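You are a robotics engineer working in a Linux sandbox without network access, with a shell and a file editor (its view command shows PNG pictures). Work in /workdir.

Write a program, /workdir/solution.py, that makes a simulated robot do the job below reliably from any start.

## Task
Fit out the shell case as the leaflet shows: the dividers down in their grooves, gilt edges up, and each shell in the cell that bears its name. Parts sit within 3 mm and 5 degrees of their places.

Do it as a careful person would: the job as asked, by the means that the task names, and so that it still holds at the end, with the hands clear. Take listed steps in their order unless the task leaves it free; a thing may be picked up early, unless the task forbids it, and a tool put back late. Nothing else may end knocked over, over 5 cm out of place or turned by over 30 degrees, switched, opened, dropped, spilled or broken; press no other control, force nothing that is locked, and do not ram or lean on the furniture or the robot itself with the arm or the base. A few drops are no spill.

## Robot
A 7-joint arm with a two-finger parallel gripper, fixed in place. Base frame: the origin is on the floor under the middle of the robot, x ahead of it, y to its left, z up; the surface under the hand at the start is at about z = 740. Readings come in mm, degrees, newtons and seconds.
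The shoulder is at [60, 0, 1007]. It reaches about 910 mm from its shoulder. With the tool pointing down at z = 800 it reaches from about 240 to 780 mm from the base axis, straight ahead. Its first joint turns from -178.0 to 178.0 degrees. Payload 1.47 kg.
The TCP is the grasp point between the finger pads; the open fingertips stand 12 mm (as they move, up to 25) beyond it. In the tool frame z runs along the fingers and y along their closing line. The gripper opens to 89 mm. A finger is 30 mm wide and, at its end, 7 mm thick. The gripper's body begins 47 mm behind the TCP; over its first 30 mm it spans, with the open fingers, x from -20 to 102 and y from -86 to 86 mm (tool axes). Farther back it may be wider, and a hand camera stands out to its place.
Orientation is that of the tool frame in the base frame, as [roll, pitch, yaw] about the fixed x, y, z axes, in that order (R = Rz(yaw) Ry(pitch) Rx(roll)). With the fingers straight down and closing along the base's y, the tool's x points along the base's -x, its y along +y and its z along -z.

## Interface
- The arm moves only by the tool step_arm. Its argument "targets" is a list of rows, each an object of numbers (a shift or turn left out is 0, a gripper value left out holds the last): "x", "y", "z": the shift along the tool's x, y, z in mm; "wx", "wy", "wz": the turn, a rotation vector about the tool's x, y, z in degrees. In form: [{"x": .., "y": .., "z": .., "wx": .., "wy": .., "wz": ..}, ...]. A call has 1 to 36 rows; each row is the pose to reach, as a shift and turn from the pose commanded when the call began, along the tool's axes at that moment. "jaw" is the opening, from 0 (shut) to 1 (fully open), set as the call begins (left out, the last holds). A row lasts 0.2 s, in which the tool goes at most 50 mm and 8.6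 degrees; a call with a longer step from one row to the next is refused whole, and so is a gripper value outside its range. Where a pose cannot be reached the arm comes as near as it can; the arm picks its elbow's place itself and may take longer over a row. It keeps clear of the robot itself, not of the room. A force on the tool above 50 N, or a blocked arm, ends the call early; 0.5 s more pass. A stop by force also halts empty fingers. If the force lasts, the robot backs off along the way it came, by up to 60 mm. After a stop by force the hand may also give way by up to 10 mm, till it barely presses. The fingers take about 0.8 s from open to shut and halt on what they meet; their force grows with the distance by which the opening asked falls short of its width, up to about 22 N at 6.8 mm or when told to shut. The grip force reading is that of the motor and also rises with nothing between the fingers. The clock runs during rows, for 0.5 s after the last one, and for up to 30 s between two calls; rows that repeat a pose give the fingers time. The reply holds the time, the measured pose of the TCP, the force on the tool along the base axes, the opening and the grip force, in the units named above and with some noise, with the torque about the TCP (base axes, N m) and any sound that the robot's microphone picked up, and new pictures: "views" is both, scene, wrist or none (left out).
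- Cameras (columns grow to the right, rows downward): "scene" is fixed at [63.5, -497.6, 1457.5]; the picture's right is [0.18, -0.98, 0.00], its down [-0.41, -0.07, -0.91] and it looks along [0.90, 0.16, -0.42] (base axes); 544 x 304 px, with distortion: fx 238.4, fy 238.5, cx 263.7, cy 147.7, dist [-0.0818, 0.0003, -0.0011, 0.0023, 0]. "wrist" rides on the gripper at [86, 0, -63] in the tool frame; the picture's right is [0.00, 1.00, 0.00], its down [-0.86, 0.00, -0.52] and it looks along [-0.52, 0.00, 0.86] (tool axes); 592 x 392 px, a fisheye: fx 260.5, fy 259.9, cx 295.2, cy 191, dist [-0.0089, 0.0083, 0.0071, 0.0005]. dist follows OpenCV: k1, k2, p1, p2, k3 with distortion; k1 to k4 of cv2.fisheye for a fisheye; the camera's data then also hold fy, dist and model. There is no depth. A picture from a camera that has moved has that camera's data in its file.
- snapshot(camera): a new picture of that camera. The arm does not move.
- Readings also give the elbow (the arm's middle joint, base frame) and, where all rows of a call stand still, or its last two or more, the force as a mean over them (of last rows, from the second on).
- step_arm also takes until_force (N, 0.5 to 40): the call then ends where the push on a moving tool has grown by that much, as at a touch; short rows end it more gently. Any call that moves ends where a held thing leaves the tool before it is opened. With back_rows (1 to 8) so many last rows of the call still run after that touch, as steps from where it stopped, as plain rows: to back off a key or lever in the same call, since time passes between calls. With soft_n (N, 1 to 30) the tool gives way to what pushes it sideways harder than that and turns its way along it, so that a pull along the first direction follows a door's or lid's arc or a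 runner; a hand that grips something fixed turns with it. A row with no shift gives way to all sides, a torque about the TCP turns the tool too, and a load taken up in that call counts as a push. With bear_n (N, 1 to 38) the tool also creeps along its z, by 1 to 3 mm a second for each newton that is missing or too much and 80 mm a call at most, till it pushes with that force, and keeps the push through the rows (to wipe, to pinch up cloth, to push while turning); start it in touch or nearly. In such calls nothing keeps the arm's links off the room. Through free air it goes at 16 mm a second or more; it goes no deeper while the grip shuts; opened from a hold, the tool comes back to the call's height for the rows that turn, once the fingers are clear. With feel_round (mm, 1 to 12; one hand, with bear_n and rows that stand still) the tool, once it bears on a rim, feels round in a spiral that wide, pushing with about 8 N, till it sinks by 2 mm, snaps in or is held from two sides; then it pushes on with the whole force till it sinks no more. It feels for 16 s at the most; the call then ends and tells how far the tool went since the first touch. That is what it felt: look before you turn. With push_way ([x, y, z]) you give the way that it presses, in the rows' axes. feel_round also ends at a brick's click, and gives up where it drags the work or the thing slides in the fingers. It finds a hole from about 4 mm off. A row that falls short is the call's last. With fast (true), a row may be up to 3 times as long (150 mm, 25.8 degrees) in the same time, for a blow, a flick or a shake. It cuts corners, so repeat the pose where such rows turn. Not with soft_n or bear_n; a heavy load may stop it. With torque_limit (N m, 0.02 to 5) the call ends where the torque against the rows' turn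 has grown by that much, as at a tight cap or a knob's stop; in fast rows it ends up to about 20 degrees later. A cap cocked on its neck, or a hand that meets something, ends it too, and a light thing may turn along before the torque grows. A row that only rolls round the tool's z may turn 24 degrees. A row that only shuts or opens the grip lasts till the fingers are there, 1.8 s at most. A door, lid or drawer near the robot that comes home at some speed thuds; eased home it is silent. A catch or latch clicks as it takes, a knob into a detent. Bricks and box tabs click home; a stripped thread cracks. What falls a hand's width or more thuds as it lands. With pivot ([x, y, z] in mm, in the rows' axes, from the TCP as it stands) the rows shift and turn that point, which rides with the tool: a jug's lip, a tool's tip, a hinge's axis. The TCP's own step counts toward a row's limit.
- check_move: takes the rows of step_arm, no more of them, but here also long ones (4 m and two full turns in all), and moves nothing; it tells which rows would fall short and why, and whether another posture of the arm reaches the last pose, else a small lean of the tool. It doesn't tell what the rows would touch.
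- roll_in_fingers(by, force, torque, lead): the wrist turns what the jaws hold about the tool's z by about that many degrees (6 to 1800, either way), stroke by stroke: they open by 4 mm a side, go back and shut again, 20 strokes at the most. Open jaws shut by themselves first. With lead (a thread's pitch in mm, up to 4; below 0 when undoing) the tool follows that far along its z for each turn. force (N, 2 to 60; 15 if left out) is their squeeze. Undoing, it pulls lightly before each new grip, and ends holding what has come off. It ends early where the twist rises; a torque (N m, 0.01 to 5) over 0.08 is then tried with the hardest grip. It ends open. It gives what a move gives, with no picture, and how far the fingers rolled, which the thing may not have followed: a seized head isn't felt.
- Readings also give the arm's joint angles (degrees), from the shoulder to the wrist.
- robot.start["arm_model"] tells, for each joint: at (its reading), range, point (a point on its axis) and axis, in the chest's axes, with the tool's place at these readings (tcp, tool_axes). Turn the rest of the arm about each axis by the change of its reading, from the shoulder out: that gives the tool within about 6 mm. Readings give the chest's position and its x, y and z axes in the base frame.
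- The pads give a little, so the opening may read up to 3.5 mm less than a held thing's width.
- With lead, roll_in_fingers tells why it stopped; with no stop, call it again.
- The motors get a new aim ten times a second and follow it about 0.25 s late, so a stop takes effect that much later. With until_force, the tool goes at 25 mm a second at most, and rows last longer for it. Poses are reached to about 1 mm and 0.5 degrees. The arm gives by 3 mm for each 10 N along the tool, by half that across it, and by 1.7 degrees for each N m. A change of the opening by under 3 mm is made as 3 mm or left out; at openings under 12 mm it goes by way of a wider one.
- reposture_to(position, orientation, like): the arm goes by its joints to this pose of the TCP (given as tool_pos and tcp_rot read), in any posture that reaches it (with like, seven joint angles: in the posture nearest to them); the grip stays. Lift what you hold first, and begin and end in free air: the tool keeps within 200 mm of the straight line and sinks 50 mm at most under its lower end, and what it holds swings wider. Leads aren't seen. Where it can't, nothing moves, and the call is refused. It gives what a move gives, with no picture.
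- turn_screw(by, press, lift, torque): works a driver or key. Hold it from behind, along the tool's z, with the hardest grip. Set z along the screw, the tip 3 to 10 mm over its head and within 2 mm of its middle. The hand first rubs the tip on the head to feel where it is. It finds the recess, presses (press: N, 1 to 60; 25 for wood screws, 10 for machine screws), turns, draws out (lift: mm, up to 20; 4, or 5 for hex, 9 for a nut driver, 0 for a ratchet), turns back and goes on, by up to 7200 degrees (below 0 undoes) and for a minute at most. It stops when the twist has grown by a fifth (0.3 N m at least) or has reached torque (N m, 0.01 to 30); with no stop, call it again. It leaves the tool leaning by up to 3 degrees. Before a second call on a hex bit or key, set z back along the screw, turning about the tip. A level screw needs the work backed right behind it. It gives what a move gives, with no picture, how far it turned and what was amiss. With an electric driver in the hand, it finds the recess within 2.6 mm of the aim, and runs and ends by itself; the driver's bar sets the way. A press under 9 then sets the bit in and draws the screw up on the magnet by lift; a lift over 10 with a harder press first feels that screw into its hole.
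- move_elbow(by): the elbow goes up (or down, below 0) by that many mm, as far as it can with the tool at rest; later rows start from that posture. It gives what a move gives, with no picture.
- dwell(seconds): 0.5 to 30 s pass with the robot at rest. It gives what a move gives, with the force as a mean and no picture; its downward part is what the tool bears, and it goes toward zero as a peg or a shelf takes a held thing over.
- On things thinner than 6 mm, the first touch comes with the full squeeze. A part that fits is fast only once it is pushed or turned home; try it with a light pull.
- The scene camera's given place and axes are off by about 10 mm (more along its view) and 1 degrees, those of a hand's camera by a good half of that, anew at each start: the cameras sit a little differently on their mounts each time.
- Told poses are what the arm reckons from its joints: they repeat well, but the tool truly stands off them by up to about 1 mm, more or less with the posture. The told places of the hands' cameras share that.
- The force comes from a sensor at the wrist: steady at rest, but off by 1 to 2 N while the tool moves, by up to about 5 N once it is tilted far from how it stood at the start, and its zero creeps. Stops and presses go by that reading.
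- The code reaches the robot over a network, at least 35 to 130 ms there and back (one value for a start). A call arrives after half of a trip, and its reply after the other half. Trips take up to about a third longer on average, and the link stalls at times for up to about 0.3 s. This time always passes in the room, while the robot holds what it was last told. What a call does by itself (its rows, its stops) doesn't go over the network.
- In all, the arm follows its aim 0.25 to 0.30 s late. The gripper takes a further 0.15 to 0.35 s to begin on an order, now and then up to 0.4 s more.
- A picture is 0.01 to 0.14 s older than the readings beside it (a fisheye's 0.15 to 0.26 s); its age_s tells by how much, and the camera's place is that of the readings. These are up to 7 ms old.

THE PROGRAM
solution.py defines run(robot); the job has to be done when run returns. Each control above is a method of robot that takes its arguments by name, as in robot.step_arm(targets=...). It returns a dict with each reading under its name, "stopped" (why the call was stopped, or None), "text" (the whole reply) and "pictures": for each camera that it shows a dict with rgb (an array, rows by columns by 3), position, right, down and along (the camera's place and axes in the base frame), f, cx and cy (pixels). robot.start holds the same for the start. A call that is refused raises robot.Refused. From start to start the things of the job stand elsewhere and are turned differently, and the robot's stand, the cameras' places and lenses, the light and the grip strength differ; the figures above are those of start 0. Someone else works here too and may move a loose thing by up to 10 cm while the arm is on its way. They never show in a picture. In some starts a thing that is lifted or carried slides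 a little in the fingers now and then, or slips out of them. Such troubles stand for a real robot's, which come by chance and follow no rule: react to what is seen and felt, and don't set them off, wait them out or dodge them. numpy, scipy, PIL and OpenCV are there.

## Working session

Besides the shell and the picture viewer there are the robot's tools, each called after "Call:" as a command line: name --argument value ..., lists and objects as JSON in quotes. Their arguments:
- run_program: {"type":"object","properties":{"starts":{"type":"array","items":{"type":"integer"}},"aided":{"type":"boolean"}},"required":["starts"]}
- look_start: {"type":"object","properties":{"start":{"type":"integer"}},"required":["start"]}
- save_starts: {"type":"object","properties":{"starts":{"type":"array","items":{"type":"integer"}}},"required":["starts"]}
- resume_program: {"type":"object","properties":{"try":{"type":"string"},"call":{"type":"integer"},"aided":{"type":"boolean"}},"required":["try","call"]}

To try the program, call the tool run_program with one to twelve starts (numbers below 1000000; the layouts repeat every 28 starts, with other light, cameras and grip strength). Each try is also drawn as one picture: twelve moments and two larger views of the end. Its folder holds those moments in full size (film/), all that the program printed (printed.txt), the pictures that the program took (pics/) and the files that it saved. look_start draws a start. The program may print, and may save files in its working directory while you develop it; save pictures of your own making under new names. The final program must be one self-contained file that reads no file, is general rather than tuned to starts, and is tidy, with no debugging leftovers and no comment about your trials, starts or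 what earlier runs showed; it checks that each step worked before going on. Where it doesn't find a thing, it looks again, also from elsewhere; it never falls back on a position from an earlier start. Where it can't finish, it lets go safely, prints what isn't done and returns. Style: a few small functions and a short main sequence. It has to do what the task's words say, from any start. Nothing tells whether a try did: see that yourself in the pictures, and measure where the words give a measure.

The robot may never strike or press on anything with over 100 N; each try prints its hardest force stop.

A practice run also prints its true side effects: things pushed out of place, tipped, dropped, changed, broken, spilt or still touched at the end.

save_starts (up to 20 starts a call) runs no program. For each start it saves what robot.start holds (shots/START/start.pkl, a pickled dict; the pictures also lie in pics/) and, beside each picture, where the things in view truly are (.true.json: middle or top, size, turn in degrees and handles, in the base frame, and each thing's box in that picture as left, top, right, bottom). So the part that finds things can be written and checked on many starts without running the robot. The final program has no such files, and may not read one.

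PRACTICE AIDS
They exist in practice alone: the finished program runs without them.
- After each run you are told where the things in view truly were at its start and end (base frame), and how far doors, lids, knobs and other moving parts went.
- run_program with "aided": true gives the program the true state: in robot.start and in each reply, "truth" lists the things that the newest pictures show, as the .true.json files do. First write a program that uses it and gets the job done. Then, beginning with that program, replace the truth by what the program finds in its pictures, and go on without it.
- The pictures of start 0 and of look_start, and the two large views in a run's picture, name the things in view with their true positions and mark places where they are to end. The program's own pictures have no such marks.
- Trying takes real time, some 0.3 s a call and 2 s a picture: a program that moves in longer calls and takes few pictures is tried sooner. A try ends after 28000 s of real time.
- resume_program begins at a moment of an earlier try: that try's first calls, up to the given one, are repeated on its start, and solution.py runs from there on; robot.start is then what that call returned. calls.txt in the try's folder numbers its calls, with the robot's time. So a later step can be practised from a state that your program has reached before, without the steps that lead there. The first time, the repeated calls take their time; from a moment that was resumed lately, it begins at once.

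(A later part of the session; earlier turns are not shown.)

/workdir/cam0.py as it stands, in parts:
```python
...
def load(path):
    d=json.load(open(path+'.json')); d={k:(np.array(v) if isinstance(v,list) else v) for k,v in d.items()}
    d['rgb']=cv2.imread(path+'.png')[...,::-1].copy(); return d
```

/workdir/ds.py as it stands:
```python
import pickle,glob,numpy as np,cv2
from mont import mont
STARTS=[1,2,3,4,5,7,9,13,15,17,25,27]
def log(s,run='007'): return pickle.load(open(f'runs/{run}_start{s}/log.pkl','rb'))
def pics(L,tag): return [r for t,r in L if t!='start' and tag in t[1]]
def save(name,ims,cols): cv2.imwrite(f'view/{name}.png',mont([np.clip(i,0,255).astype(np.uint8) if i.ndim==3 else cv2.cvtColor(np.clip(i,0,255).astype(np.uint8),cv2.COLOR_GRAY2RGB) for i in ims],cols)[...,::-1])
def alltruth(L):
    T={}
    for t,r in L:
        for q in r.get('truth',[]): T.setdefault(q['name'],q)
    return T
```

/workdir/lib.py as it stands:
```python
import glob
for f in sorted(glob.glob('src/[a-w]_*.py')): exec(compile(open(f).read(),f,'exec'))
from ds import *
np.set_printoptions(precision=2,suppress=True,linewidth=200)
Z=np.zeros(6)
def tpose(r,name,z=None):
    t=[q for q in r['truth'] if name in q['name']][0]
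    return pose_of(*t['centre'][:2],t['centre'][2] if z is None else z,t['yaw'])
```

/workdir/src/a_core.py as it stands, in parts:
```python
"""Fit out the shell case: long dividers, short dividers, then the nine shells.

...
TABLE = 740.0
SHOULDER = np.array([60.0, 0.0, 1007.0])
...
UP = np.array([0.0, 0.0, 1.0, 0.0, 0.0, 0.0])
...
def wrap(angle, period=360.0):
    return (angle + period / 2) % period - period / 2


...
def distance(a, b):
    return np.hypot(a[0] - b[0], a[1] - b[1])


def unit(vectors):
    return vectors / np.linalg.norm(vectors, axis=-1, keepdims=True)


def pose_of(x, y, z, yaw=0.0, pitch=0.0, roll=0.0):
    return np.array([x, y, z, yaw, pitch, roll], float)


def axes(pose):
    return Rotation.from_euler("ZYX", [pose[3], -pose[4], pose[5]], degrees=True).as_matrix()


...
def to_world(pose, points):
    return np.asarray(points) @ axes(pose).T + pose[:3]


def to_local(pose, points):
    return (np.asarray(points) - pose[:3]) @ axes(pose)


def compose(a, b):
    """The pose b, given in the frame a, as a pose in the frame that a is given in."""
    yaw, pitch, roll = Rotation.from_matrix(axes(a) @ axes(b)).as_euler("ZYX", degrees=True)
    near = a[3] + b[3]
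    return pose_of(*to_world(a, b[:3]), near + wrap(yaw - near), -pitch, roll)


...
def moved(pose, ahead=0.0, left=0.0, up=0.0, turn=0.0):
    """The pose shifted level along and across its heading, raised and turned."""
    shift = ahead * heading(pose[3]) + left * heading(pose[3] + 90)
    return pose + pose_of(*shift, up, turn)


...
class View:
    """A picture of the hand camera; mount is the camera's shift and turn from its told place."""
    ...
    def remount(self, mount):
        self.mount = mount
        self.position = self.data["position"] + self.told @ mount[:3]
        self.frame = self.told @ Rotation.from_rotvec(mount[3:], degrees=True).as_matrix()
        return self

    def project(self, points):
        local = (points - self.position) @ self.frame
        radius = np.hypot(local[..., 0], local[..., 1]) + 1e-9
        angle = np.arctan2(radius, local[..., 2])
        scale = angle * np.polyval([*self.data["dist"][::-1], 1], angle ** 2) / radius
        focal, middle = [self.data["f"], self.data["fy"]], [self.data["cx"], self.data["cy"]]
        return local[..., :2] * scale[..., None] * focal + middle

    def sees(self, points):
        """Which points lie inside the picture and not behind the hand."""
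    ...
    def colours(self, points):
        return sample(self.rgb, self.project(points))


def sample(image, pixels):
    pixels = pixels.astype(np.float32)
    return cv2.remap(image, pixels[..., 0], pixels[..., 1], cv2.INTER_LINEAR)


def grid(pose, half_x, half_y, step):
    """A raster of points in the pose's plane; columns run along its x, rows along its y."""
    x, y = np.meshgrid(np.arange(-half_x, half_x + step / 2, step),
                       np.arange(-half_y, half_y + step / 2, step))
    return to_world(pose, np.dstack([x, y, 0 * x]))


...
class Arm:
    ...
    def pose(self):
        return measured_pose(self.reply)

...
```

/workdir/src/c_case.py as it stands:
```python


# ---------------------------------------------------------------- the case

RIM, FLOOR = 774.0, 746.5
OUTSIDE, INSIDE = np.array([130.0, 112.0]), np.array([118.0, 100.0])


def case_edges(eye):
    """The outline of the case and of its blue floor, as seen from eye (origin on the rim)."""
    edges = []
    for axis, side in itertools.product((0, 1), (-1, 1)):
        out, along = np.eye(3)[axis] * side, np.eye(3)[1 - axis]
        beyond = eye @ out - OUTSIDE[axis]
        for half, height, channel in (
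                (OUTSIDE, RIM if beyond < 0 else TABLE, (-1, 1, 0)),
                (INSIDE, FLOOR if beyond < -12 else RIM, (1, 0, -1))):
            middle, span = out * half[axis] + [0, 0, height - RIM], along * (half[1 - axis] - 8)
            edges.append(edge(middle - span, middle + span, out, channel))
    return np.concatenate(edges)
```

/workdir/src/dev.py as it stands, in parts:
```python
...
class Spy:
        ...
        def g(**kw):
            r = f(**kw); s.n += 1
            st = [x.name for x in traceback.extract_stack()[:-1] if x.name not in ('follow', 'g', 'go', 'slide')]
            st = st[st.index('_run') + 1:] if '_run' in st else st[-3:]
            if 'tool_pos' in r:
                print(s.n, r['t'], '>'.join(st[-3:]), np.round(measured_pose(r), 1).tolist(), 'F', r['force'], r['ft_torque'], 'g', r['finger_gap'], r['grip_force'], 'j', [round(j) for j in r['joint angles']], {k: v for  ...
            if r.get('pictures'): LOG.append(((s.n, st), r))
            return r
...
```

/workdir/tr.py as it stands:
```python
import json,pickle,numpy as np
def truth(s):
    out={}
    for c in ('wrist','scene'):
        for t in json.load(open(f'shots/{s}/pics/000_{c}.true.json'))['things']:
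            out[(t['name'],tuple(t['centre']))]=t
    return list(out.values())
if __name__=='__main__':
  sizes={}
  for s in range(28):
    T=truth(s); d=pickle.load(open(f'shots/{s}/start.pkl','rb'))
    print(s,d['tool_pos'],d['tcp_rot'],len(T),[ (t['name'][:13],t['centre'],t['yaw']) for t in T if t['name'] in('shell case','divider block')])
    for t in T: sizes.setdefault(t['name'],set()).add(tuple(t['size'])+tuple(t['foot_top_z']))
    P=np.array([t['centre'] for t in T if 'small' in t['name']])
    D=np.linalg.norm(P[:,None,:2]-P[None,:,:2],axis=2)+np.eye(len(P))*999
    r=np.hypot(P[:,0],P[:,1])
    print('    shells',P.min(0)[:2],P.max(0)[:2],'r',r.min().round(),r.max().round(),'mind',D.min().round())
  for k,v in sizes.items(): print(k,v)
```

```bash
cd /workdir && sed -i 's/RIM, FLOOR = 774.0, 746.5/RIM, FLOOR = 774.0, 746.7/' src/c_case.py && cat > t.py <<'E'
from lib import *
M=pickle.load(open('mounts.pkl','rb'))
names=['scallop','whelk','cockle','cowrie','starfish','moon','turret','urchin','olive']
def feat(c): c=np.log(c+12); return np.stack([c[...,0]-c[...,1],c[...,2]-c[...,1],c.mean(-1)],-1)
D={}
for s in STARTS:
    L=log(s); m,p=M[s]
    for r in pics(L,'survey')+pics(L,'case')+pics(L,'rack')+pics(L,'shell'):
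        v=View(r,m)
        def add(k,P,far=450):
            ok=v.sees(P)&(np.linalg.norm(P-v.position,axis=-1)<far)
            if ok.any(): D.setdefault(k,[]).append(feat(v.colours(P)[ok]))
        for t in r['truth']:
            q=pose_of(*t['centre'],t['yaw']); n=t['name']
            if 'small' in n:
                k=[x for x in names if x in n][0]
                add(k,grid(q,t['size'][0]*.2,t['size'][1]*.2,2))
                P=grid(q,50,50,10); add('table',P[np.linalg.norm(P-q[:3],axis=-1)>45][None])
            if n=='shell case':
                add('floor',grid(q-10*UP,70,55,10))
                for sx in(-1,1): add('rim',grid(moved(q,sx*125,0,17),1,90,4)); add('rim',grid(moved(q,0,sx*107,17),100,1,4))
            if n=='short divider': add('gilt',grid(q+14*UP,90,.1,4),300)
            if n=='divider block': add('wood',grid(q,60,60,7),260)
for k,x in D.items():
    x=np.concatenate(x); print(k.ljust(9),np.percentile(x,50,0),np.percentile(x,10,0),np.percentile(x,90,0))
import matplotlib; matplotlib.use('Agg'); import matplotlib.pyplot as plt
f,a=plt.subplots(1,2,figsize=(18,9))
for k,x in D.items():
    x=np.concatenate(x); x=x[np.random.permutation(len(x))[:500]]
    c=np.clip(np.exp(np.median(np.c_[x[:,0],0*x[:,0],x[:,1]],0))*.45,0,1)
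    a[0].scatter(x[:,0],x[:,1],s=4,label=k); a[1].scatter(x[:,0]-x[:,1],x[:,2],s=4); a[0].text(*np.median(x,0)[:2],k); a[1].text(np.median(x[:,0]-x[:,1]),np.median(x[:,2]),k)
plt.tight_layout(); plt.savefig('view/a.png',dpi=80)
E
python3 t.py
```

```text
rim       [ 0.38 -0.15  4.25] [ 0.22 -0.24  3.87] [ 0.54 -0.08  4.64]
scallop   [0.38 0.07 5.15] [0.19 0.03 4.88] [0.61 0.13 5.39]
table     [-0.38 -0.    4.8 ] [-0.44 -0.02  4.51] [-0.32  0.01  4.99]
whelk     [ 0.34 -0.53  4.96] [ 0.21 -0.65  4.33] [ 0.48 -0.43  5.24]
cockle    [ 0.1  -0.27  5.03] [ 0.04 -0.37  4.72] [ 0.18 -0.18  5.3 ]
moon      [-0.07  0.05  5.2 ] [-0.19 -0.    4.53] [-0.01  0.25  5.5 ]
turret    [ 0.03 -0.41  5.25] [-0.03 -0.56  4.77] [ 0.08 -0.28  5.48]
olive     [0.14 0.4  4.89] [0.06 0.2  4.32] [0.23 0.59 5.28]
floor     [-0.37  0.29  4.77] [-0.44  0.2   4.54] [-0.27  0.33  5.03]
starfish  [ 1.06 -0.24  4.31] [ 0.8  -0.35  3.72] [ 1.33 -0.15  4.67]
urchin    [-0.2  -0.25  5.11] [-0.28 -0.35  4.86] [-0.13 -0.17  5.32]
cowrie    [ 0.27 -0.2   4.49] [ 0.1  -0.38  3.83] [ 0.46 -0.07  5.1 ]
gilt      [ 0.08 -0.64  5.16] [ 0.03 -0.78  4.96] [ 0.13 -0.42  5.38]
wood      [ 0.15 -0.32  4.41] [ 0.1  -0.61  4.  ] [ 0.2  -0.27  4.85]Traceback (most recent call last):
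  File "/workdir/t.py", line 26, in <module>
    import matplotlib; matplotlib.use('Agg'); import matplotlib.pyplot as plt
    ^^^^^^^^^^^^^^^^^
ModuleNotFoundError: No module named 'matplotlib'
```

```bash
cd /workdir && cat > t.py <<'E'
from lib import *
from tr import truth
for s in range(28):
    T=truth(s); g=lambda n:[t for t in T if n in t['name']]
    P=lambda t:pose_of(*t['centre'],t['yaw'])
    def rd(t,p):
        l=np.abs(to_local(P(t),p))[:2]-np.array(t['size'][:2])/2
        return np.linalg.norm(np.maximum(l,0))+min(l.max(),0)
    out=[]
    case=[t for t in T if t['name']=='shell case']
    for nm,O in (('mug',g('mug')),('leaf',g('leaflet')),('case',case),('rack',g('block'))):
        if O:
            d=sorted((round(rd(O[0],np.array(t['centre']))),t['name'].split()[-2][:5],round(distance(t['centre'],SHOULDER))) for t in g('small'))[0]; out.append(f'{nm} {d[0]} {d[1]} r{d[2]}')
    R=g('block')
    print(s,len(g('small')),' | '.join(out),'| case',case and (case[0]['centre'][:2],case[0]['yaw']),'rack',R and (R[0]['centre'][:2],R[0]['yaw']))
E
python3 t.py
```

```text
0 9 case 72 turre r335 | rack 174 red r675 | case ([447.0, 204.0], 93.0) rack ([520.0, 486.0], -1.0)
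1 9 case 54 snail r577 | case ([568.0, 157.0], 173.0) rack []
2 9 case 53 cockl r480 | case ([625.0, 142.0], -170.0) rack []
3 9 case 74 cowri r334 | case ([388.0, 73.0], 94.0) rack []
4 9 case 40 whelk r499 | case ([596.0, 304.0], -92.0) rack []
5 9 leaf 86 red r690 | case 53 whelk r649 | rack 278 whelk r649 | case ([495.0, 272.0], -180.0) rack ([436.0, 522.0], -3.0)
6 9 case 61 red r745 | rack 227 red r745 | case ([596.0, 209.0], -89.0) rack ([513.0, 474.0], 8.0)
7 9 case 55 olive r717 | case ([605.0, 0.0], -90.0) rack []
8 9 case 62 turre r631 | rack 184 turre r631 | case ([430.0, 340.0], -90.0) rack ([455.0, 591.0], -4.0)
9 9 case 59 urchi r504 | case ([541.0, 297.0], -97.0) rack []
10 9 case 52 whelk r450 | case ([555.0, 250.0], -90.0) rack []
11 9 case 58 cockl r665 | rack 167 olive r361 | case ([552.0, 139.0], -89.0) rack ([523.0, 413.0], -12.0)
12 9 case 82 cockl r697 | rack 222 cockl r697 | case ([516.0, 120.0], -101.0) rack ([486.0, 423.0], -19.0)
13 9 case 95 cowri r339 | case ([463.0, 261.0], 180.0) rack []
14 9 case 61 urchi r366 | rack 340 urchi r366 | case ([546.0, 155.0], -94.0) rack ([508.0, 432.0], 28.0)
15 9 case 72 cockl r352 | rack 338 cockl r352 | case ([567.0, -1.0], -84.0) rack ([611.0, 300.0], 18.0)
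16 9 case 84 turre r675 | case ([605.0, 150.0], -90.0) rack []
17 9 case 64 urchi r485 | case ([560.0, 146.0], -88.0) rack []
18 9 case 49 turre r370 | rack 288 cockl r360 | case ([549.0, 257.0], -92.0) rack ([527.0, 545.0], -12.0)
19 9 case 49 cockl r447 | case ([555.0, 200.0], -90.0) rack []
20 9 case 70 urchi r708 | case ([575.0, 300.0], -97.0) rack []
21 9 case 65 olive r349 | rack 309 olive r349 | case ([547.0, 320.0], 175.0) rack ([546.0, 588.0], 13.0)
22 9 case 66 urchi r613 | case ([474.0, 49.0], -175.0) rack []
23 9 case 51 urchi r600 | case ([608.0, 139.0], -88.0) rack []
24 9 case 78 cowri r557 | case ([603.0, 222.0], 2.0) rack []
25 9 case 45 red r616 | rack 259 red r616 | case ([509.0, 200.0], -89.0) rack ([580.0, 466.0], -8.0)
26 9 case 71 cockl r675 | case ([557.0, 244.0], 90.0) rack []
27 9 case 54 whelk r710 | case ([629.0, 5.0], -89.0) rack []
```

```bash
cd /workdir && cat > t.py <<'E'
from lib import *
for s in STARTS:
    T=list(alltruth(log(s)).values()); g=lambda n:[t for t in T if n in t['name']]
    P=lambda t:pose_of(*t['centre'],t['yaw'])
    def rd(t,p):
        l=np.abs(to_local(P(t),p))[:2]-np.array(t['size'][:2])/2
        return np.linalg.norm(np.maximum(l,0))+min(l.max(),0)
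    out=[]
    for nm,O in (('mug',g('mug')),('leaf',g('leaflet'))):
        if O:
            d=sorted((round(rd(O[0],np.array(t['centre']))),t['name'].split()[-2][:5],round(distance(t['centre'],SHOULDER))) for t in g('small'))[0]; out.append(f'{nm} {d[0]} {d[1]} r{d[2]}')
    print(s,' | '.join(out),[(t['centre'][:2],t['yaw']) for t in g('block')+g('leaflet')+g('mug')])
ims=[]
for s in (4,7,15,27):
    L=log(s)
    for r in pics(L,'survey')[:3]: ims.append(View(r,Z).colours(grid(pose_of(640,80,740),400,700,2.5)).transpose(1,0,2)[::-1,::-1])
save('a',ims,3)
E
python3 t.py
```

```text
1 mug 307 turre r594 | leaf 59 red r698 [([584.0, 421.0], 4.0), ([906.0, 158.0], -87.0), ([894.0, -386.0], -110.0)]
2 mug 221 red r654 | leaf 111 snail r658 [([570.0, 478.0], 18.0), ([909.0, 211.0], -88.0), ([894.0, -336.0], -110.0)]
3 mug 260 turre r636 | leaf 73 whelk r673 [([668.0, 394.0], -6.0), ([892.0, 123.0], -87.0), ([894.0, -386.0], -110.0)]
4 mug 217 cockl r701 | leaf 74 red r668 [([565.0, 585.0], -32.0), ([892.0, 308.0], -91.0), ([894.0, -236.0], -110.0)]
5 mug 196 red r690 | leaf 86 red r690 [([436.0, 522.0], -3.0), ([888.0, 267.0], -90.0), ([894.0, -236.0], -110.0)]
7 mug 178 scall r833 | leaf 61 cockl r758 [([563.0, 259.0], 8.0), ([955.0, -54.0], -91.0), ([944.0, -536.0], -110.0)]
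9 mug 162 cowri r672 | leaf 85 scall r734 [([510.0, 587.0], 4.0), ([909.0, 312.0], -89.0), ([894.0, -236.0], -110.0)]
13 mug 255 scall r672 | leaf 109 snail r681 [([515.0, 528.0], 26.0), ([948.0, 238.0], -93.0), ([944.0, -286.0], -110.0)]
15 mug 195 snail r799 | leaf 60 olive r748 [([611.0, 300.0], 18.0), ([955.0, -2.0], -89.0), ([944.0, -536.0], -110.0)]
17 mug 295 red r683 | leaf 64 snail r687 [([537.0, 429.0], 26.0), ([904.0, 106.0], -88.0), ([894.0, -386.0], -110.0)]
25 mug 143 turre r800 | leaf 70 cowri r777 [([580.0, 466.0], -8.0), ([884.0, 308.0], -92.0), ([894.0, -336.0], -110.0)]
27 mug 285 olive r735 | leaf 112 olive r735 [([672.0, 261.0], 2.0), ([955.0, -69.0], -87.0), ([944.0, -536.0], -110.0)]
```

View /workdir/view/a.png

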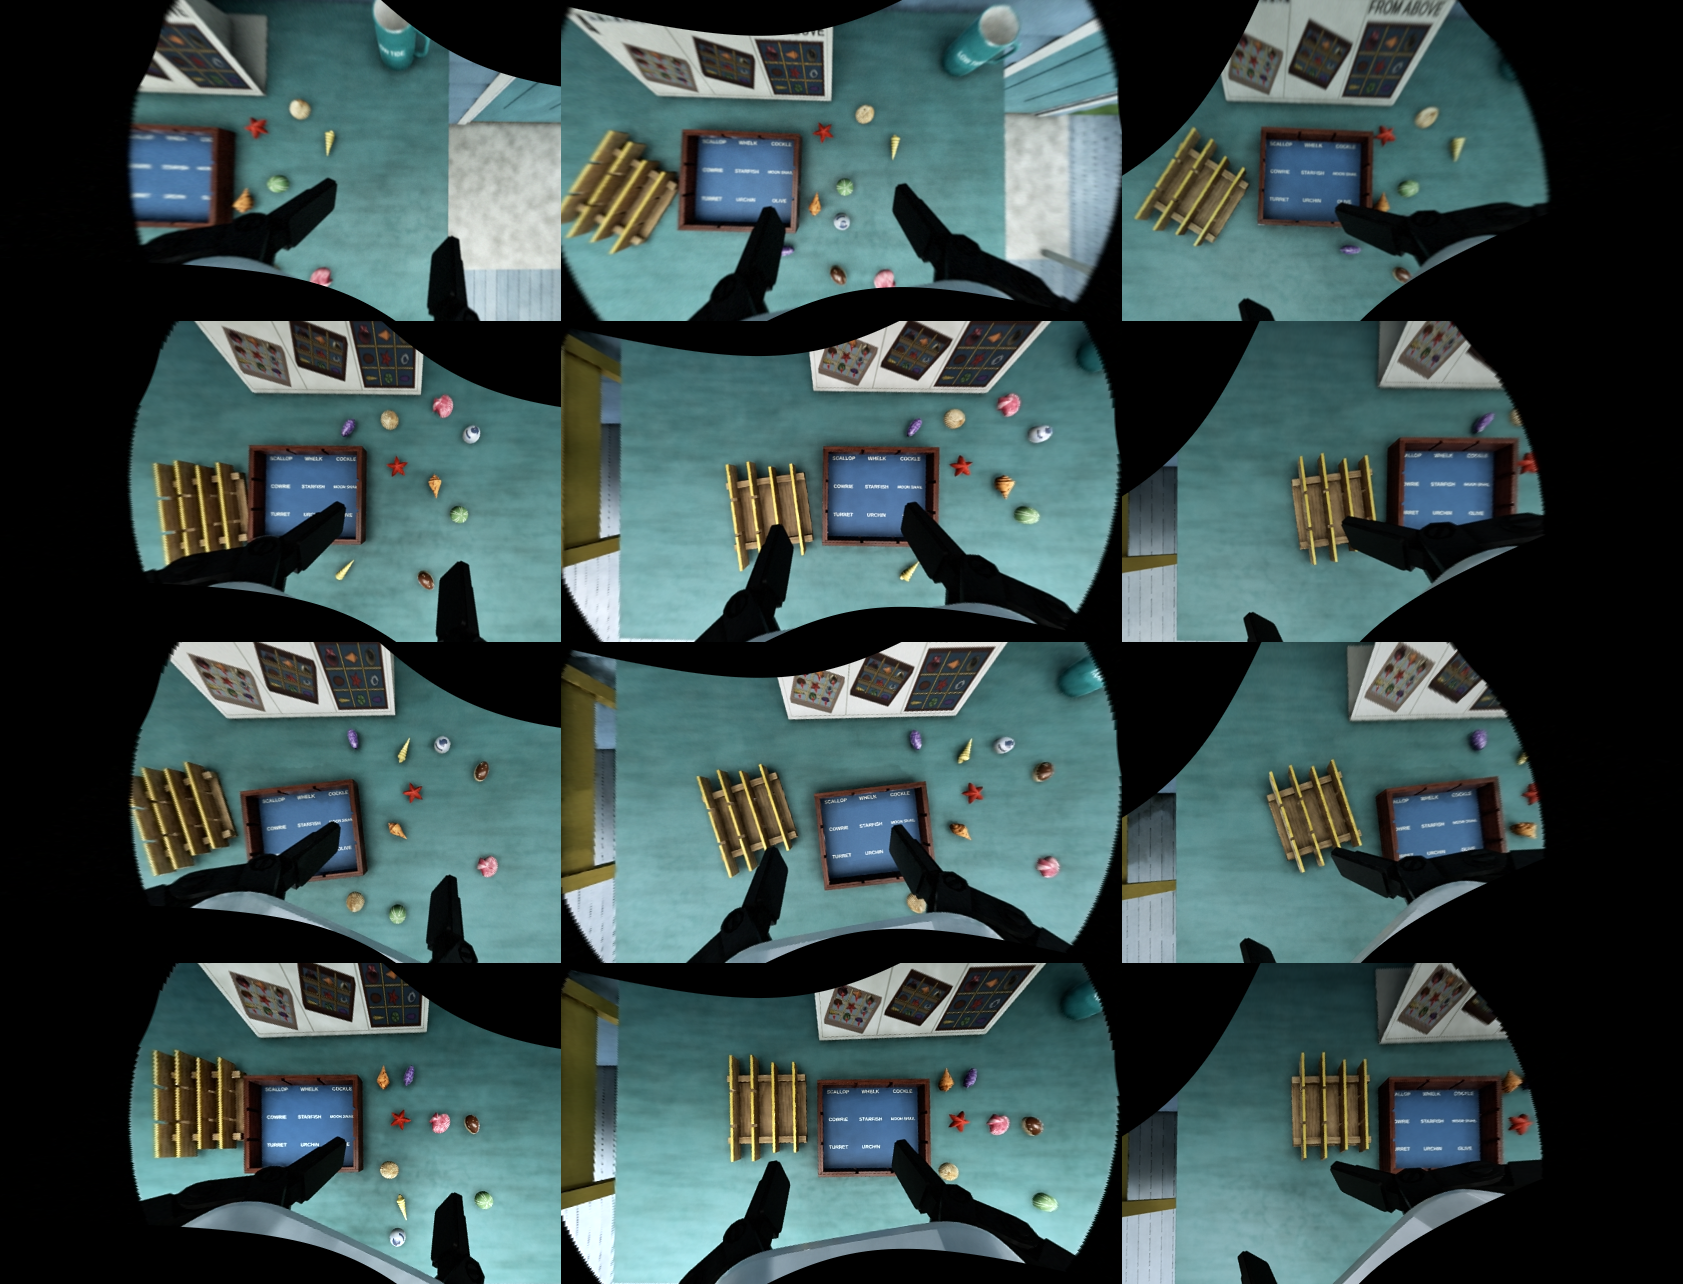

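```bash
cd /workdir && cat > src/b_fit.py <<'E'


# ---------------------------------------------------------------- finding things by colour

PAINTS = {  # the usual tint and its spread
    "table": ((-0.38, 0.00, 4.8), (0.12, 0.08, 1.0)),
    "felt": ((-0.37, 0.29, 4.8), (0.16, 0.11, 1.0)),
    "rim": ((0.42, -0.15, 4.2), (0.22, 0.12, 0.7)),
    "gilt": ((0.08, -0.64, 5.25), (0.12, 0.25, 0.3)),
    "wood": ((0.15, -0.45, 4.3), (0.12, 0.25, 0.7)),
    "paper": ((-0.03, -0.02, 5.3), (0.10, 0.08, 0.5)),
}


def tint(rgb):
    """Red over green, blue over green and brightness, all as logarithms."""
    red, green, blue = np.moveaxis(np.log(rgb + 12), -1, 0)
    return np.stack([red - green, blue - green, (red + green + blue) / 3], axis=-1)


def likeness(rgb, paint):
    usual, spread = PAINTS[paint]
    return np.exp(-0.5 * np.sum(((tint(rgb) - usual) / spread) ** 2, axis=-1)).astype(np.float32)


def patch(half_x, half_y, x=0.0, y=0.0, step=2.0):
    return grid(pose_of(x, y, 0), half_x, half_y, step).reshape(-1, 3)


def border(half_x, half_y):
    return np.concatenate([patch(half_x, 0, y=side * half_y) for side in (-1, 1)]
                          + [patch(0, half_y, x=side * half_x) for side in (-1, 1)])


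def search(view, pattern, area, half, step, turns, allowed=None):
    """Where in the area a pattern of (paint, weight, spots) shows best; gives score and pose."""
    margin = int(max(np.linalg.norm(spots, axis=1).max() for *_, spots in pattern) / step) + 1
    points = grid(area, half[0] + margin * step, half[1] + margin * step, step)
    colours, seen = view.colours(points), view.sees(points)
    maps = {paint: likeness(colours, paint) * seen for paint, *_ in pattern}
    middles = points[margin:-margin, margin:-margin]
    wanted = 1 if allowed is None else allowed(middles)
    found = []
    for turn in turns:
        kernels = {paint: np.zeros((2 * margin + 1,) * 2, np.float32) for paint in maps}
        for paint, weight, spots in pattern:
            cells = np.rint(to_world(pose_of(0, 0, 0, turn), spots) / step).astype(int) + margin
            np.add.at(kernels[paint], (cells[:, 1], cells[:, 0]), weight / len(spots))
        scores = wanted * sum(cv2.matchTemplate(maps[p], kernels[p], cv2.TM_CCORR) for p in maps)
        best = np.unravel_index(scores.argmax(), scores.shape)
        found.append((scores[best], pose_of(*middles[best], area[3] + turn)))
    return best_of(found)


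def best_of(scored):
    return max(scored, key=lambda item: item[0])


# ---------------------------------------------------------------- measuring things by their edges

def edge(start, end, across, channel, spacing=4.0):
    """Rows of [point, direction, across, channel]; the colour channel rises across the edge."""
    start, end = np.array(start, float), np.array(end, float)
    points = np.linspace(start, end, max(int(np.linalg.norm(end - start) / spacing) + 1, 3))
    return np.array([[point, unit(end - start), across, channel] for point in points])


def trace(view, pose, edges, reach):
    """Look within reach (pixels) of each edge point; gives edges, pixels found and normals."""
    points = to_world(pose, edges[:, 0])
    pixels = view.project(points)
    along, across = (view.project(points + edges[:, i] @ axes(pose).T) - pixels for i in (1, 2))
    normals = unit(along)[:, ::-1] * [1, -1]
    normals *= np.sign(np.sum(normals * across, axis=1, keepdims=True))
    steps = np.arange(-reach - 3, reach + 3.1, 0.5)
    lines = pixels[:, None] + normals[:, None] * steps[:, None]
    profiles = np.einsum("nkc,nc->nk", sample(view.rgb, lines), edges[:, 3])
    rise = ndimage.gaussian_filter1d(profiles, 1.8, order=1)[:, 5:-5]
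    peak = rise[:, 1:-1].argmax(axis=1) + 1
    before, top, after = (rise[np.arange(len(peak)), peak + i] for i in (-1, 0, 1))
    found = view.sees(points) & (top > 1.2) & (top >= np.maximum(before, after))
    shift = steps[peak + 5] + 0.25 * (before - after) / np.minimum(before - 2 * top + after, -1e-6)
    return edges[found], (pixels + normals * shift[:, None])[found], normals[found]


def fit(views, model, pose, freedom, reaches=(14, 6, 3), loose_mount=False):
    """Fit the model's edges to the views; gives the share that fits, and the pose.

    Freedom is how far each value of the pose may be off, along the pose's own axes. The share is
    the smaller of those for edges that face along x and along y.
    """
    scale = np.r_[freedom, np.array([6, 6, 8, 1, 1, 1]) * loose_mount]
    mount, change = views[0].mount, np.zeros(12)

    def placed(change):
        for view in views:
            view.remount(mount + (change * scale)[6:])
        return compose(pose, (change * scale)[:6])

    def misses(place):
        return np.concatenate([
            np.sum((view.project(to_world(place, found[:, 0])) - pixels) * normals, axis=1)
            for view, (found, pixels, normals) in zip(views, traces)])

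    def count(edges):
        return np.bincount(np.abs(edges[:, 2, :2]).argmax(axis=1), minlength=2)

    place = pose
    for reach in reaches:
        edges = [model(to_local(place, view.position)) for view in views]
        traces = [trace(view, place, rows, reach) for view, rows in zip(views, edges)]
        change = optimize.least_squares(lambda c: np.r_[misses(placed(c)) * 6 / reach, c], change,
                                        loss="soft_l1" if reach > 4 else "cauchy", xtol=1e-4).x
        place = placed(change)
    in_view = sum(count(e[view.sees(to_world(place, e[:, 0]))]) for view, e in zip(views, edges))
    fitting = count(np.concatenate([found for found, *_ in traces])[np.abs(misses(place)) < 1])
    return (fitting / np.maximum(in_view, 3)).min(), place
E
cat > src/c_case.py <<'E'


# ---------------------------------------------------------------- the case, the rack and the leaflet

RIM, FLOOR = 774.0, 746.7
OUTSIDE, INSIDE = np.array([130.0, 112.0]), np.array([118.0, 100.0])
CELL = np.array([81.0, 69.0])
WHOLE_TABLE = pose_of(560, 80, RIM), (340, 660)
LEVEL = np.array([10, 10, 0, 3, 0, 0])
CASE = [("felt", 0.4, patch(96, 78, step=6)), ("rim", 0.4, border(124, 106)),
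        ("table", 0.2, border(146, 128))]
RACK = [("wood", 0.6, patch(80, 88, step=4)), ("table", 0.4, border(96, 106)),
        ("table", -0.6, border(80, 88))]
LEAFLET = [("paper", 0.6, patch(2, 204, x=6)), ("table", 0.4, patch(4, 204, x=-9)),
           ("paper", -0.1, patch(2, 8, 6, 224)), ("paper", -0.1, patch(2, 8, 6, -224))]


def case_edges(eye):
    """The outline of the case and of its blue floor, as seen from eye (origin on the rim)."""
    edges = []
    for axis, side in itertools.product((0, 1), (-1, 1)):
        out, along = np.eye(3)[axis] * side, np.eye(3)[1 - axis]
        beyond = eye @ out - OUTSIDE[axis]
        for half, height, channel in (
                (OUTSIDE, RIM if beyond < 0 else TABLE, (-1, 1, 0)),
                (INSIDE, FLOOR if beyond < -12 else RIM, (1, 0, -1))):
            middle, span = out * half[axis] + [0, 0, height - RIM], along * (half[1 - axis] - 8)
            edges.append(edge(middle - span, middle + span, out, channel))
    return np.concatenate(edges)


def label_score(view, case):
    """How white the strips are where the names stand, if the case reads this way round."""
    strips = np.stack([patch(100, 3, y=row * CELL[1] + 25) for row in (-1, 0)])
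    points = to_world(case - (RIM - FLOOR) * UP, strips)
    return np.sum(likeness(view.colours(points), "paper") * view.sees(points))


DIVIDER_HALF = {"long": 122.5, "short": 104.5}
GILT = (0.5, 0.5, -1)


def divider_pattern(kind):
    half = DIVIDER_HALF[kind]
    pattern = [("gilt", 0.6, patch(half, 0))]
    for side in (-1, 1):
        pattern += [("gilt", -0.3, patch(half, 0, y=9 * side)),
                    ("gilt", 0.2, patch(6, 0, x=(half - 9) * side)),
                    ("gilt", -0.2, patch(6, 1, x=(half + 10) * side))]
    return pattern


def divider_edges(kind):
    """The outline of the gilt edge, which the notches cut into three on a long divider."""
    half, notch = DIVIDER_HALF[kind], CELL[0] / 2
    marks = [-half, *([-notch - 3.5, 3.5 - notch, notch - 3.5, notch + 3.5] * (kind == "long")), half]
    edges = []
    for start, end in np.reshape(marks, (-1, 2)):
        edges += [edge((start + 3, y, 0), (end - 3, y, 0), (0, -y / 3, 0), GILT) for y in (-3, 3)]
        edges += [edge((x, -1, 0), (x, 1, 0), (inward, 0, 0), GILT)
                  for x, inward in ((start, 1), (end, -1))]
    return lambda eye: np.concatenate(edges)
E
cat > t.py <<'E'
from lib import *
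import time
M=pickle.load(open('mounts.pkl','rb'))
for s in STARTS:
    L=log(s); T=alltruth(L); t0=time.time(); R=pics(L,'survey')
    V=[View(r,Z) for r in R]; tp=lambda n:pose_of(*T[n]['centre'],T[n]['yaw'])
    def err(p,t,per=180): return np.r_[(p-t)[:2],wrap(p[3]-t[3],per)].round(1)
    F=[search(v,CASE,*WHOLE_TABLE,5,range(0,180,4)) for v in V]; k=np.argmax([f[0] for f in F])
    q,p=fit([V[k]],case_edges,F[k][1],LEVEL)
    print(s,'case',np.array([f[0] for f in F]),err(F[k][1],tp('shell case')),round(q,2),err(p,tp('shell case')),round(time.time()-t0,1))
    m,c=M[s]; V=[View(r,m) for r in R]
    v=View(pics(L,'case')[4],m); print('   labels',label_score(v,c).round(),label_score(v,c+[0,0,0,180,0,0]).round(),end=' ')
    F=[search(v,LEAFLET,pose_of(820,100,TABLE),(150,450),3,range(-14,15,2)) for v in V[:3]]; k=np.argmax([f[0] for f in F])
    t=moved(tp('shell case leaflet')+[0,0,0,90,0,0],-96.5)
    print('leaflet',np.array([f[0] for f in F]),err(F[k][1],t),end=' ')
    F=[search(v,RACK,WHOLE_TABLE[0]-22*UP,WHOLE_TABLE[1],5,range(0,180,6)) for v in V]; k=np.argmax([f[0] for f in F])
    print('rack',np.array([f[0] for f in F]),err(F[k][1],tp('divider block')),round(time.time()-t0,1))
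    r=pics(L,'rack')[0]; v=View(r,m)
    for kind in ('long','short'):
        sc,p=search(v,divider_pattern(kind),pose_of(*F[k][1][:2],RIM),(120,120),2,np.arange(0,180,1.5))
        q,p2=fit([v],divider_edges(kind),p,LEVEL,(5,3))
        t=min([pose_of(*x['centre'],x['yaw']) for x in r['truth'] if x['name'].startswith(kind)],key=lambda t:distance(t,p))
        print('  ',kind,round(sc,2),err(p,t),round(q,2),err(p2,t),end='')
    print(round(time.time()-t0,1))
E
python3 t.py
```

```text
1 case [0.3  0.65 0.43 0.51 0.5  0.48] [12. -2. -1.] 0.6 [10.3 -3.9  0.3] 0.8
   labels 153.0 0.0 leaflet [0.7  0.79 0.75] [ 1.4 -1.9  1. ] rack [0.21 0.41 0.7  0.21 0.21 0.31] [ 1. -1.  2.] 1.4
   long 0.62 [ 3. -1.  2.] 0.83 [ 0.6 -1.3  0.9]   short 0.7 [-1. -1.  2.] 1.0 [ 0.8 -0.9  0.8]2.0
2 case [0.47 0.7  0.51 0.43 0.36 0.43] [ 5.  3. -2.] 0.75 [1.6 4.4 0.2] 0.8
   labels 171.0 0.0 leaflet [0.71 0.84 0.79] [1.4 0.4 2. ] rack [0.21 0.5  0.68 0.17 0.2  0.46] [-5.  2.  0.] 1.4
   long 0.73 [-1.  1.  0.] 1.0 [0.1 1.4 0.5]   short 0.8 [0. 1. 0.] 1.0 [0.2 2.  0.5]2.0
3 case [0.2  0.23 0.2  0.65 0.65 0.45] [ 7. -8.  2.] 0.23 [  2.7 -11.2   0.9] 0.8
   labels 178.0 0.0 leaflet [0.87 0.86 0.82] [0.4 3.1 1. ] rack [0.23 0.6  0.73 0.22 0.22 0.42] [-3. -4.  0.] 1.4
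   long 0.64 [ 1. -1.  0.] 1.0 [-0.5 -0.7  0.5]   short 0.79 [ 4. -2.  0.] 1.0 [ 0.8 -0.6  0.4]1.9
4 case [0.18 0.69 0.65 0.23 0.34 0.4 ] [-6.  6.  0.] 0.39 [-3.1 13.1 -0.3] 0.8
   labels 138.0 0.0 leaflet [0.58 0.92 0.73] [0.5 3.3 1. ] rack [0.18 0.5  0.67 0.18 0.18 0.27] [0. 0. 2.] 1.4
   long 0.55 [-3.  -1.   0.5] 0.97 [-1.3 -1.   0.8]   short 0.54 [ 1.  -1.   0.5] 0.91 [-0.8 -0.7  0.7]2.0
5 case [0.19 0.44 0.61 0.58 0.63 0.56] [-5. -7.  0.] 0.88 [-5.2 -1.4 -0.1] 0.8
   labels 147.0 0.0 leaflet [0.7  0.83 0.85] [ 4.5 -2.   0. ] rack [0.24 0.39 0.61 0.21 0.36 0.41] [ 4. -2. -3.] 1.4
   long 0.8 [1. 1. 0.] 1.0 [ 1.3 -0.6 -0.1]   short 0.86 [1. 0. 0.] 1.0 [ 0.8 -1.4 -0.1]1.9
7 case [0.5  0.66 0.29 0.51 0.38 0.54] [ 0. -5. -2.] 0.63 [ 0.4 -5.  -0.5] 0.8
   labels 85.0 0.0 leaflet [0.85 0.9  0.56] [ 3.5 -3.7  1. ] rack [0.19 0.46 0.52 0.35 0.47 0.5 ] [ 2.  6. -2.] 1.4
   long 0.59 [-5.  0.  1.] 0.07 [-3.   0.3  0.5]   short 0.71 [0. 1. 1.] 1.0 [0.9 0.6 0.5]1.9
9 case [0.18 0.51 0.61 0.35 0.45 0.49] [-1.  3.  1.] 0.49 [-0.1  0.   0.1] 0.8
   labels 174.0 0.0 leaflet [0.68 0.87 0.85] [-4.5  2.7  1. ] rack [0.23 0.41 0.66 0.2  0.19 0.33] [-5. -2.  2.] 1.3
   long 0.71 [-2.  -2.   0.5] 1.0 [-2.9 -1.7 -0.2]   short 0.72 [-2.   0.   0.5] 1.0 [-2.5 -0.7 -0.2]1.9
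13 case [0.19 0.33 0.54 0.61 0.77 0.51] [ 2. -6.  0.] 0.77 [ 1.4  0.6 -0.8] 0.8
   labels 67.0 0.0 leaflet [0.7  0.88 0.88] [4.4 0.9 1. ] rack [0.19 0.39 0.6  0.23 0.2  0.31] [ 0. -3. -2.] 1.4
   long 0.72 [ 1.   1.  -0.5] 1.0 [0.8 0.6 0.1]   short 0.94 [ 0.   0.  -0.5] 1.0 [0.9 0.8 0.1]1.9
15 case [0.44 0.63 0.21 0.65 0.51 0.64] [-12.  16.   0.] 0.49 [-8.8  4.7  0.3] 0.8
   labels 87.0 0.0 leaflet [0.9  0.91 0.72] [ 0.5 -4.3  1. ] rack [0.21 0.61 0.65 0.22 0.35 0.48] [-1.  5.  0.] 1.4
   long 0.76 [-1.  2.  0.] 1.0 [-1.6  1.  -0. ]   short 0.84 [-1.  1.  0.] 1.0 [-2.   0.8  0. ]1.9
17 case [0.3  0.67 0.41 0.62 0.54 0.62] [5. 4. 0.] 0.39 [2.6 2.2 0.1] 0.8
   labels 124.0 0.0 leaflet [0.86 0.82 0.63] [3.4 0.4 0. ] rack [0.2  0.33 0.68 0.2  0.27 0.41] [-2.  1. -2.] 1.4
   long 0.73 [1. 1. 1.] 1.0 [0.6 0.5 0.1]   short 0.69 [-34.   36.   -0.5] 0.5 [-36.1  35.7   0.1]2.0
25 case [0.21 0.54 0.49 0.64 0.59 0.56] [ 1. 10.  1.] 0.73 [ 0.9  8.  -0.1] 0.8
   labels 95.0 0.0 leaflet [0.59 0.89 0.86] [-0.6  4.6  0. ] rack [0.24 0.46 0.71 0.21 0.2  0.34] [ 0. -1.  2.] 1.4
   long 0.67 [ 0.  -1.   0.5] 1.0 [-1.1 -1.4  0.1]   short 0.79 [0.  0.  0.5] 1.0 [-0.7 -0.6  0.1]2.0
27 case [0.46 0.58 0.29 0.43 0.31 0.45] [ 1.  5. -3.] 0.29 [-1.8  2.3 -0.4] 0.8
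   labels 67.0 0.0 leaflet [0.71 0.74 0.44] [ 3.4 -5.9  1. ] rack [0.21 0.58 0.6  0.16 0.21 0.33] [-2.  4. -2.] 1.5
   long 0.57 [ 22.  -96.   -0.5] 0.17 [ 21.4 -95.6  -0. ]   short 0.74 [ 1.   0.  -0.5] 1.0 [ 0.1 -0.2 -0. ]2.0
```

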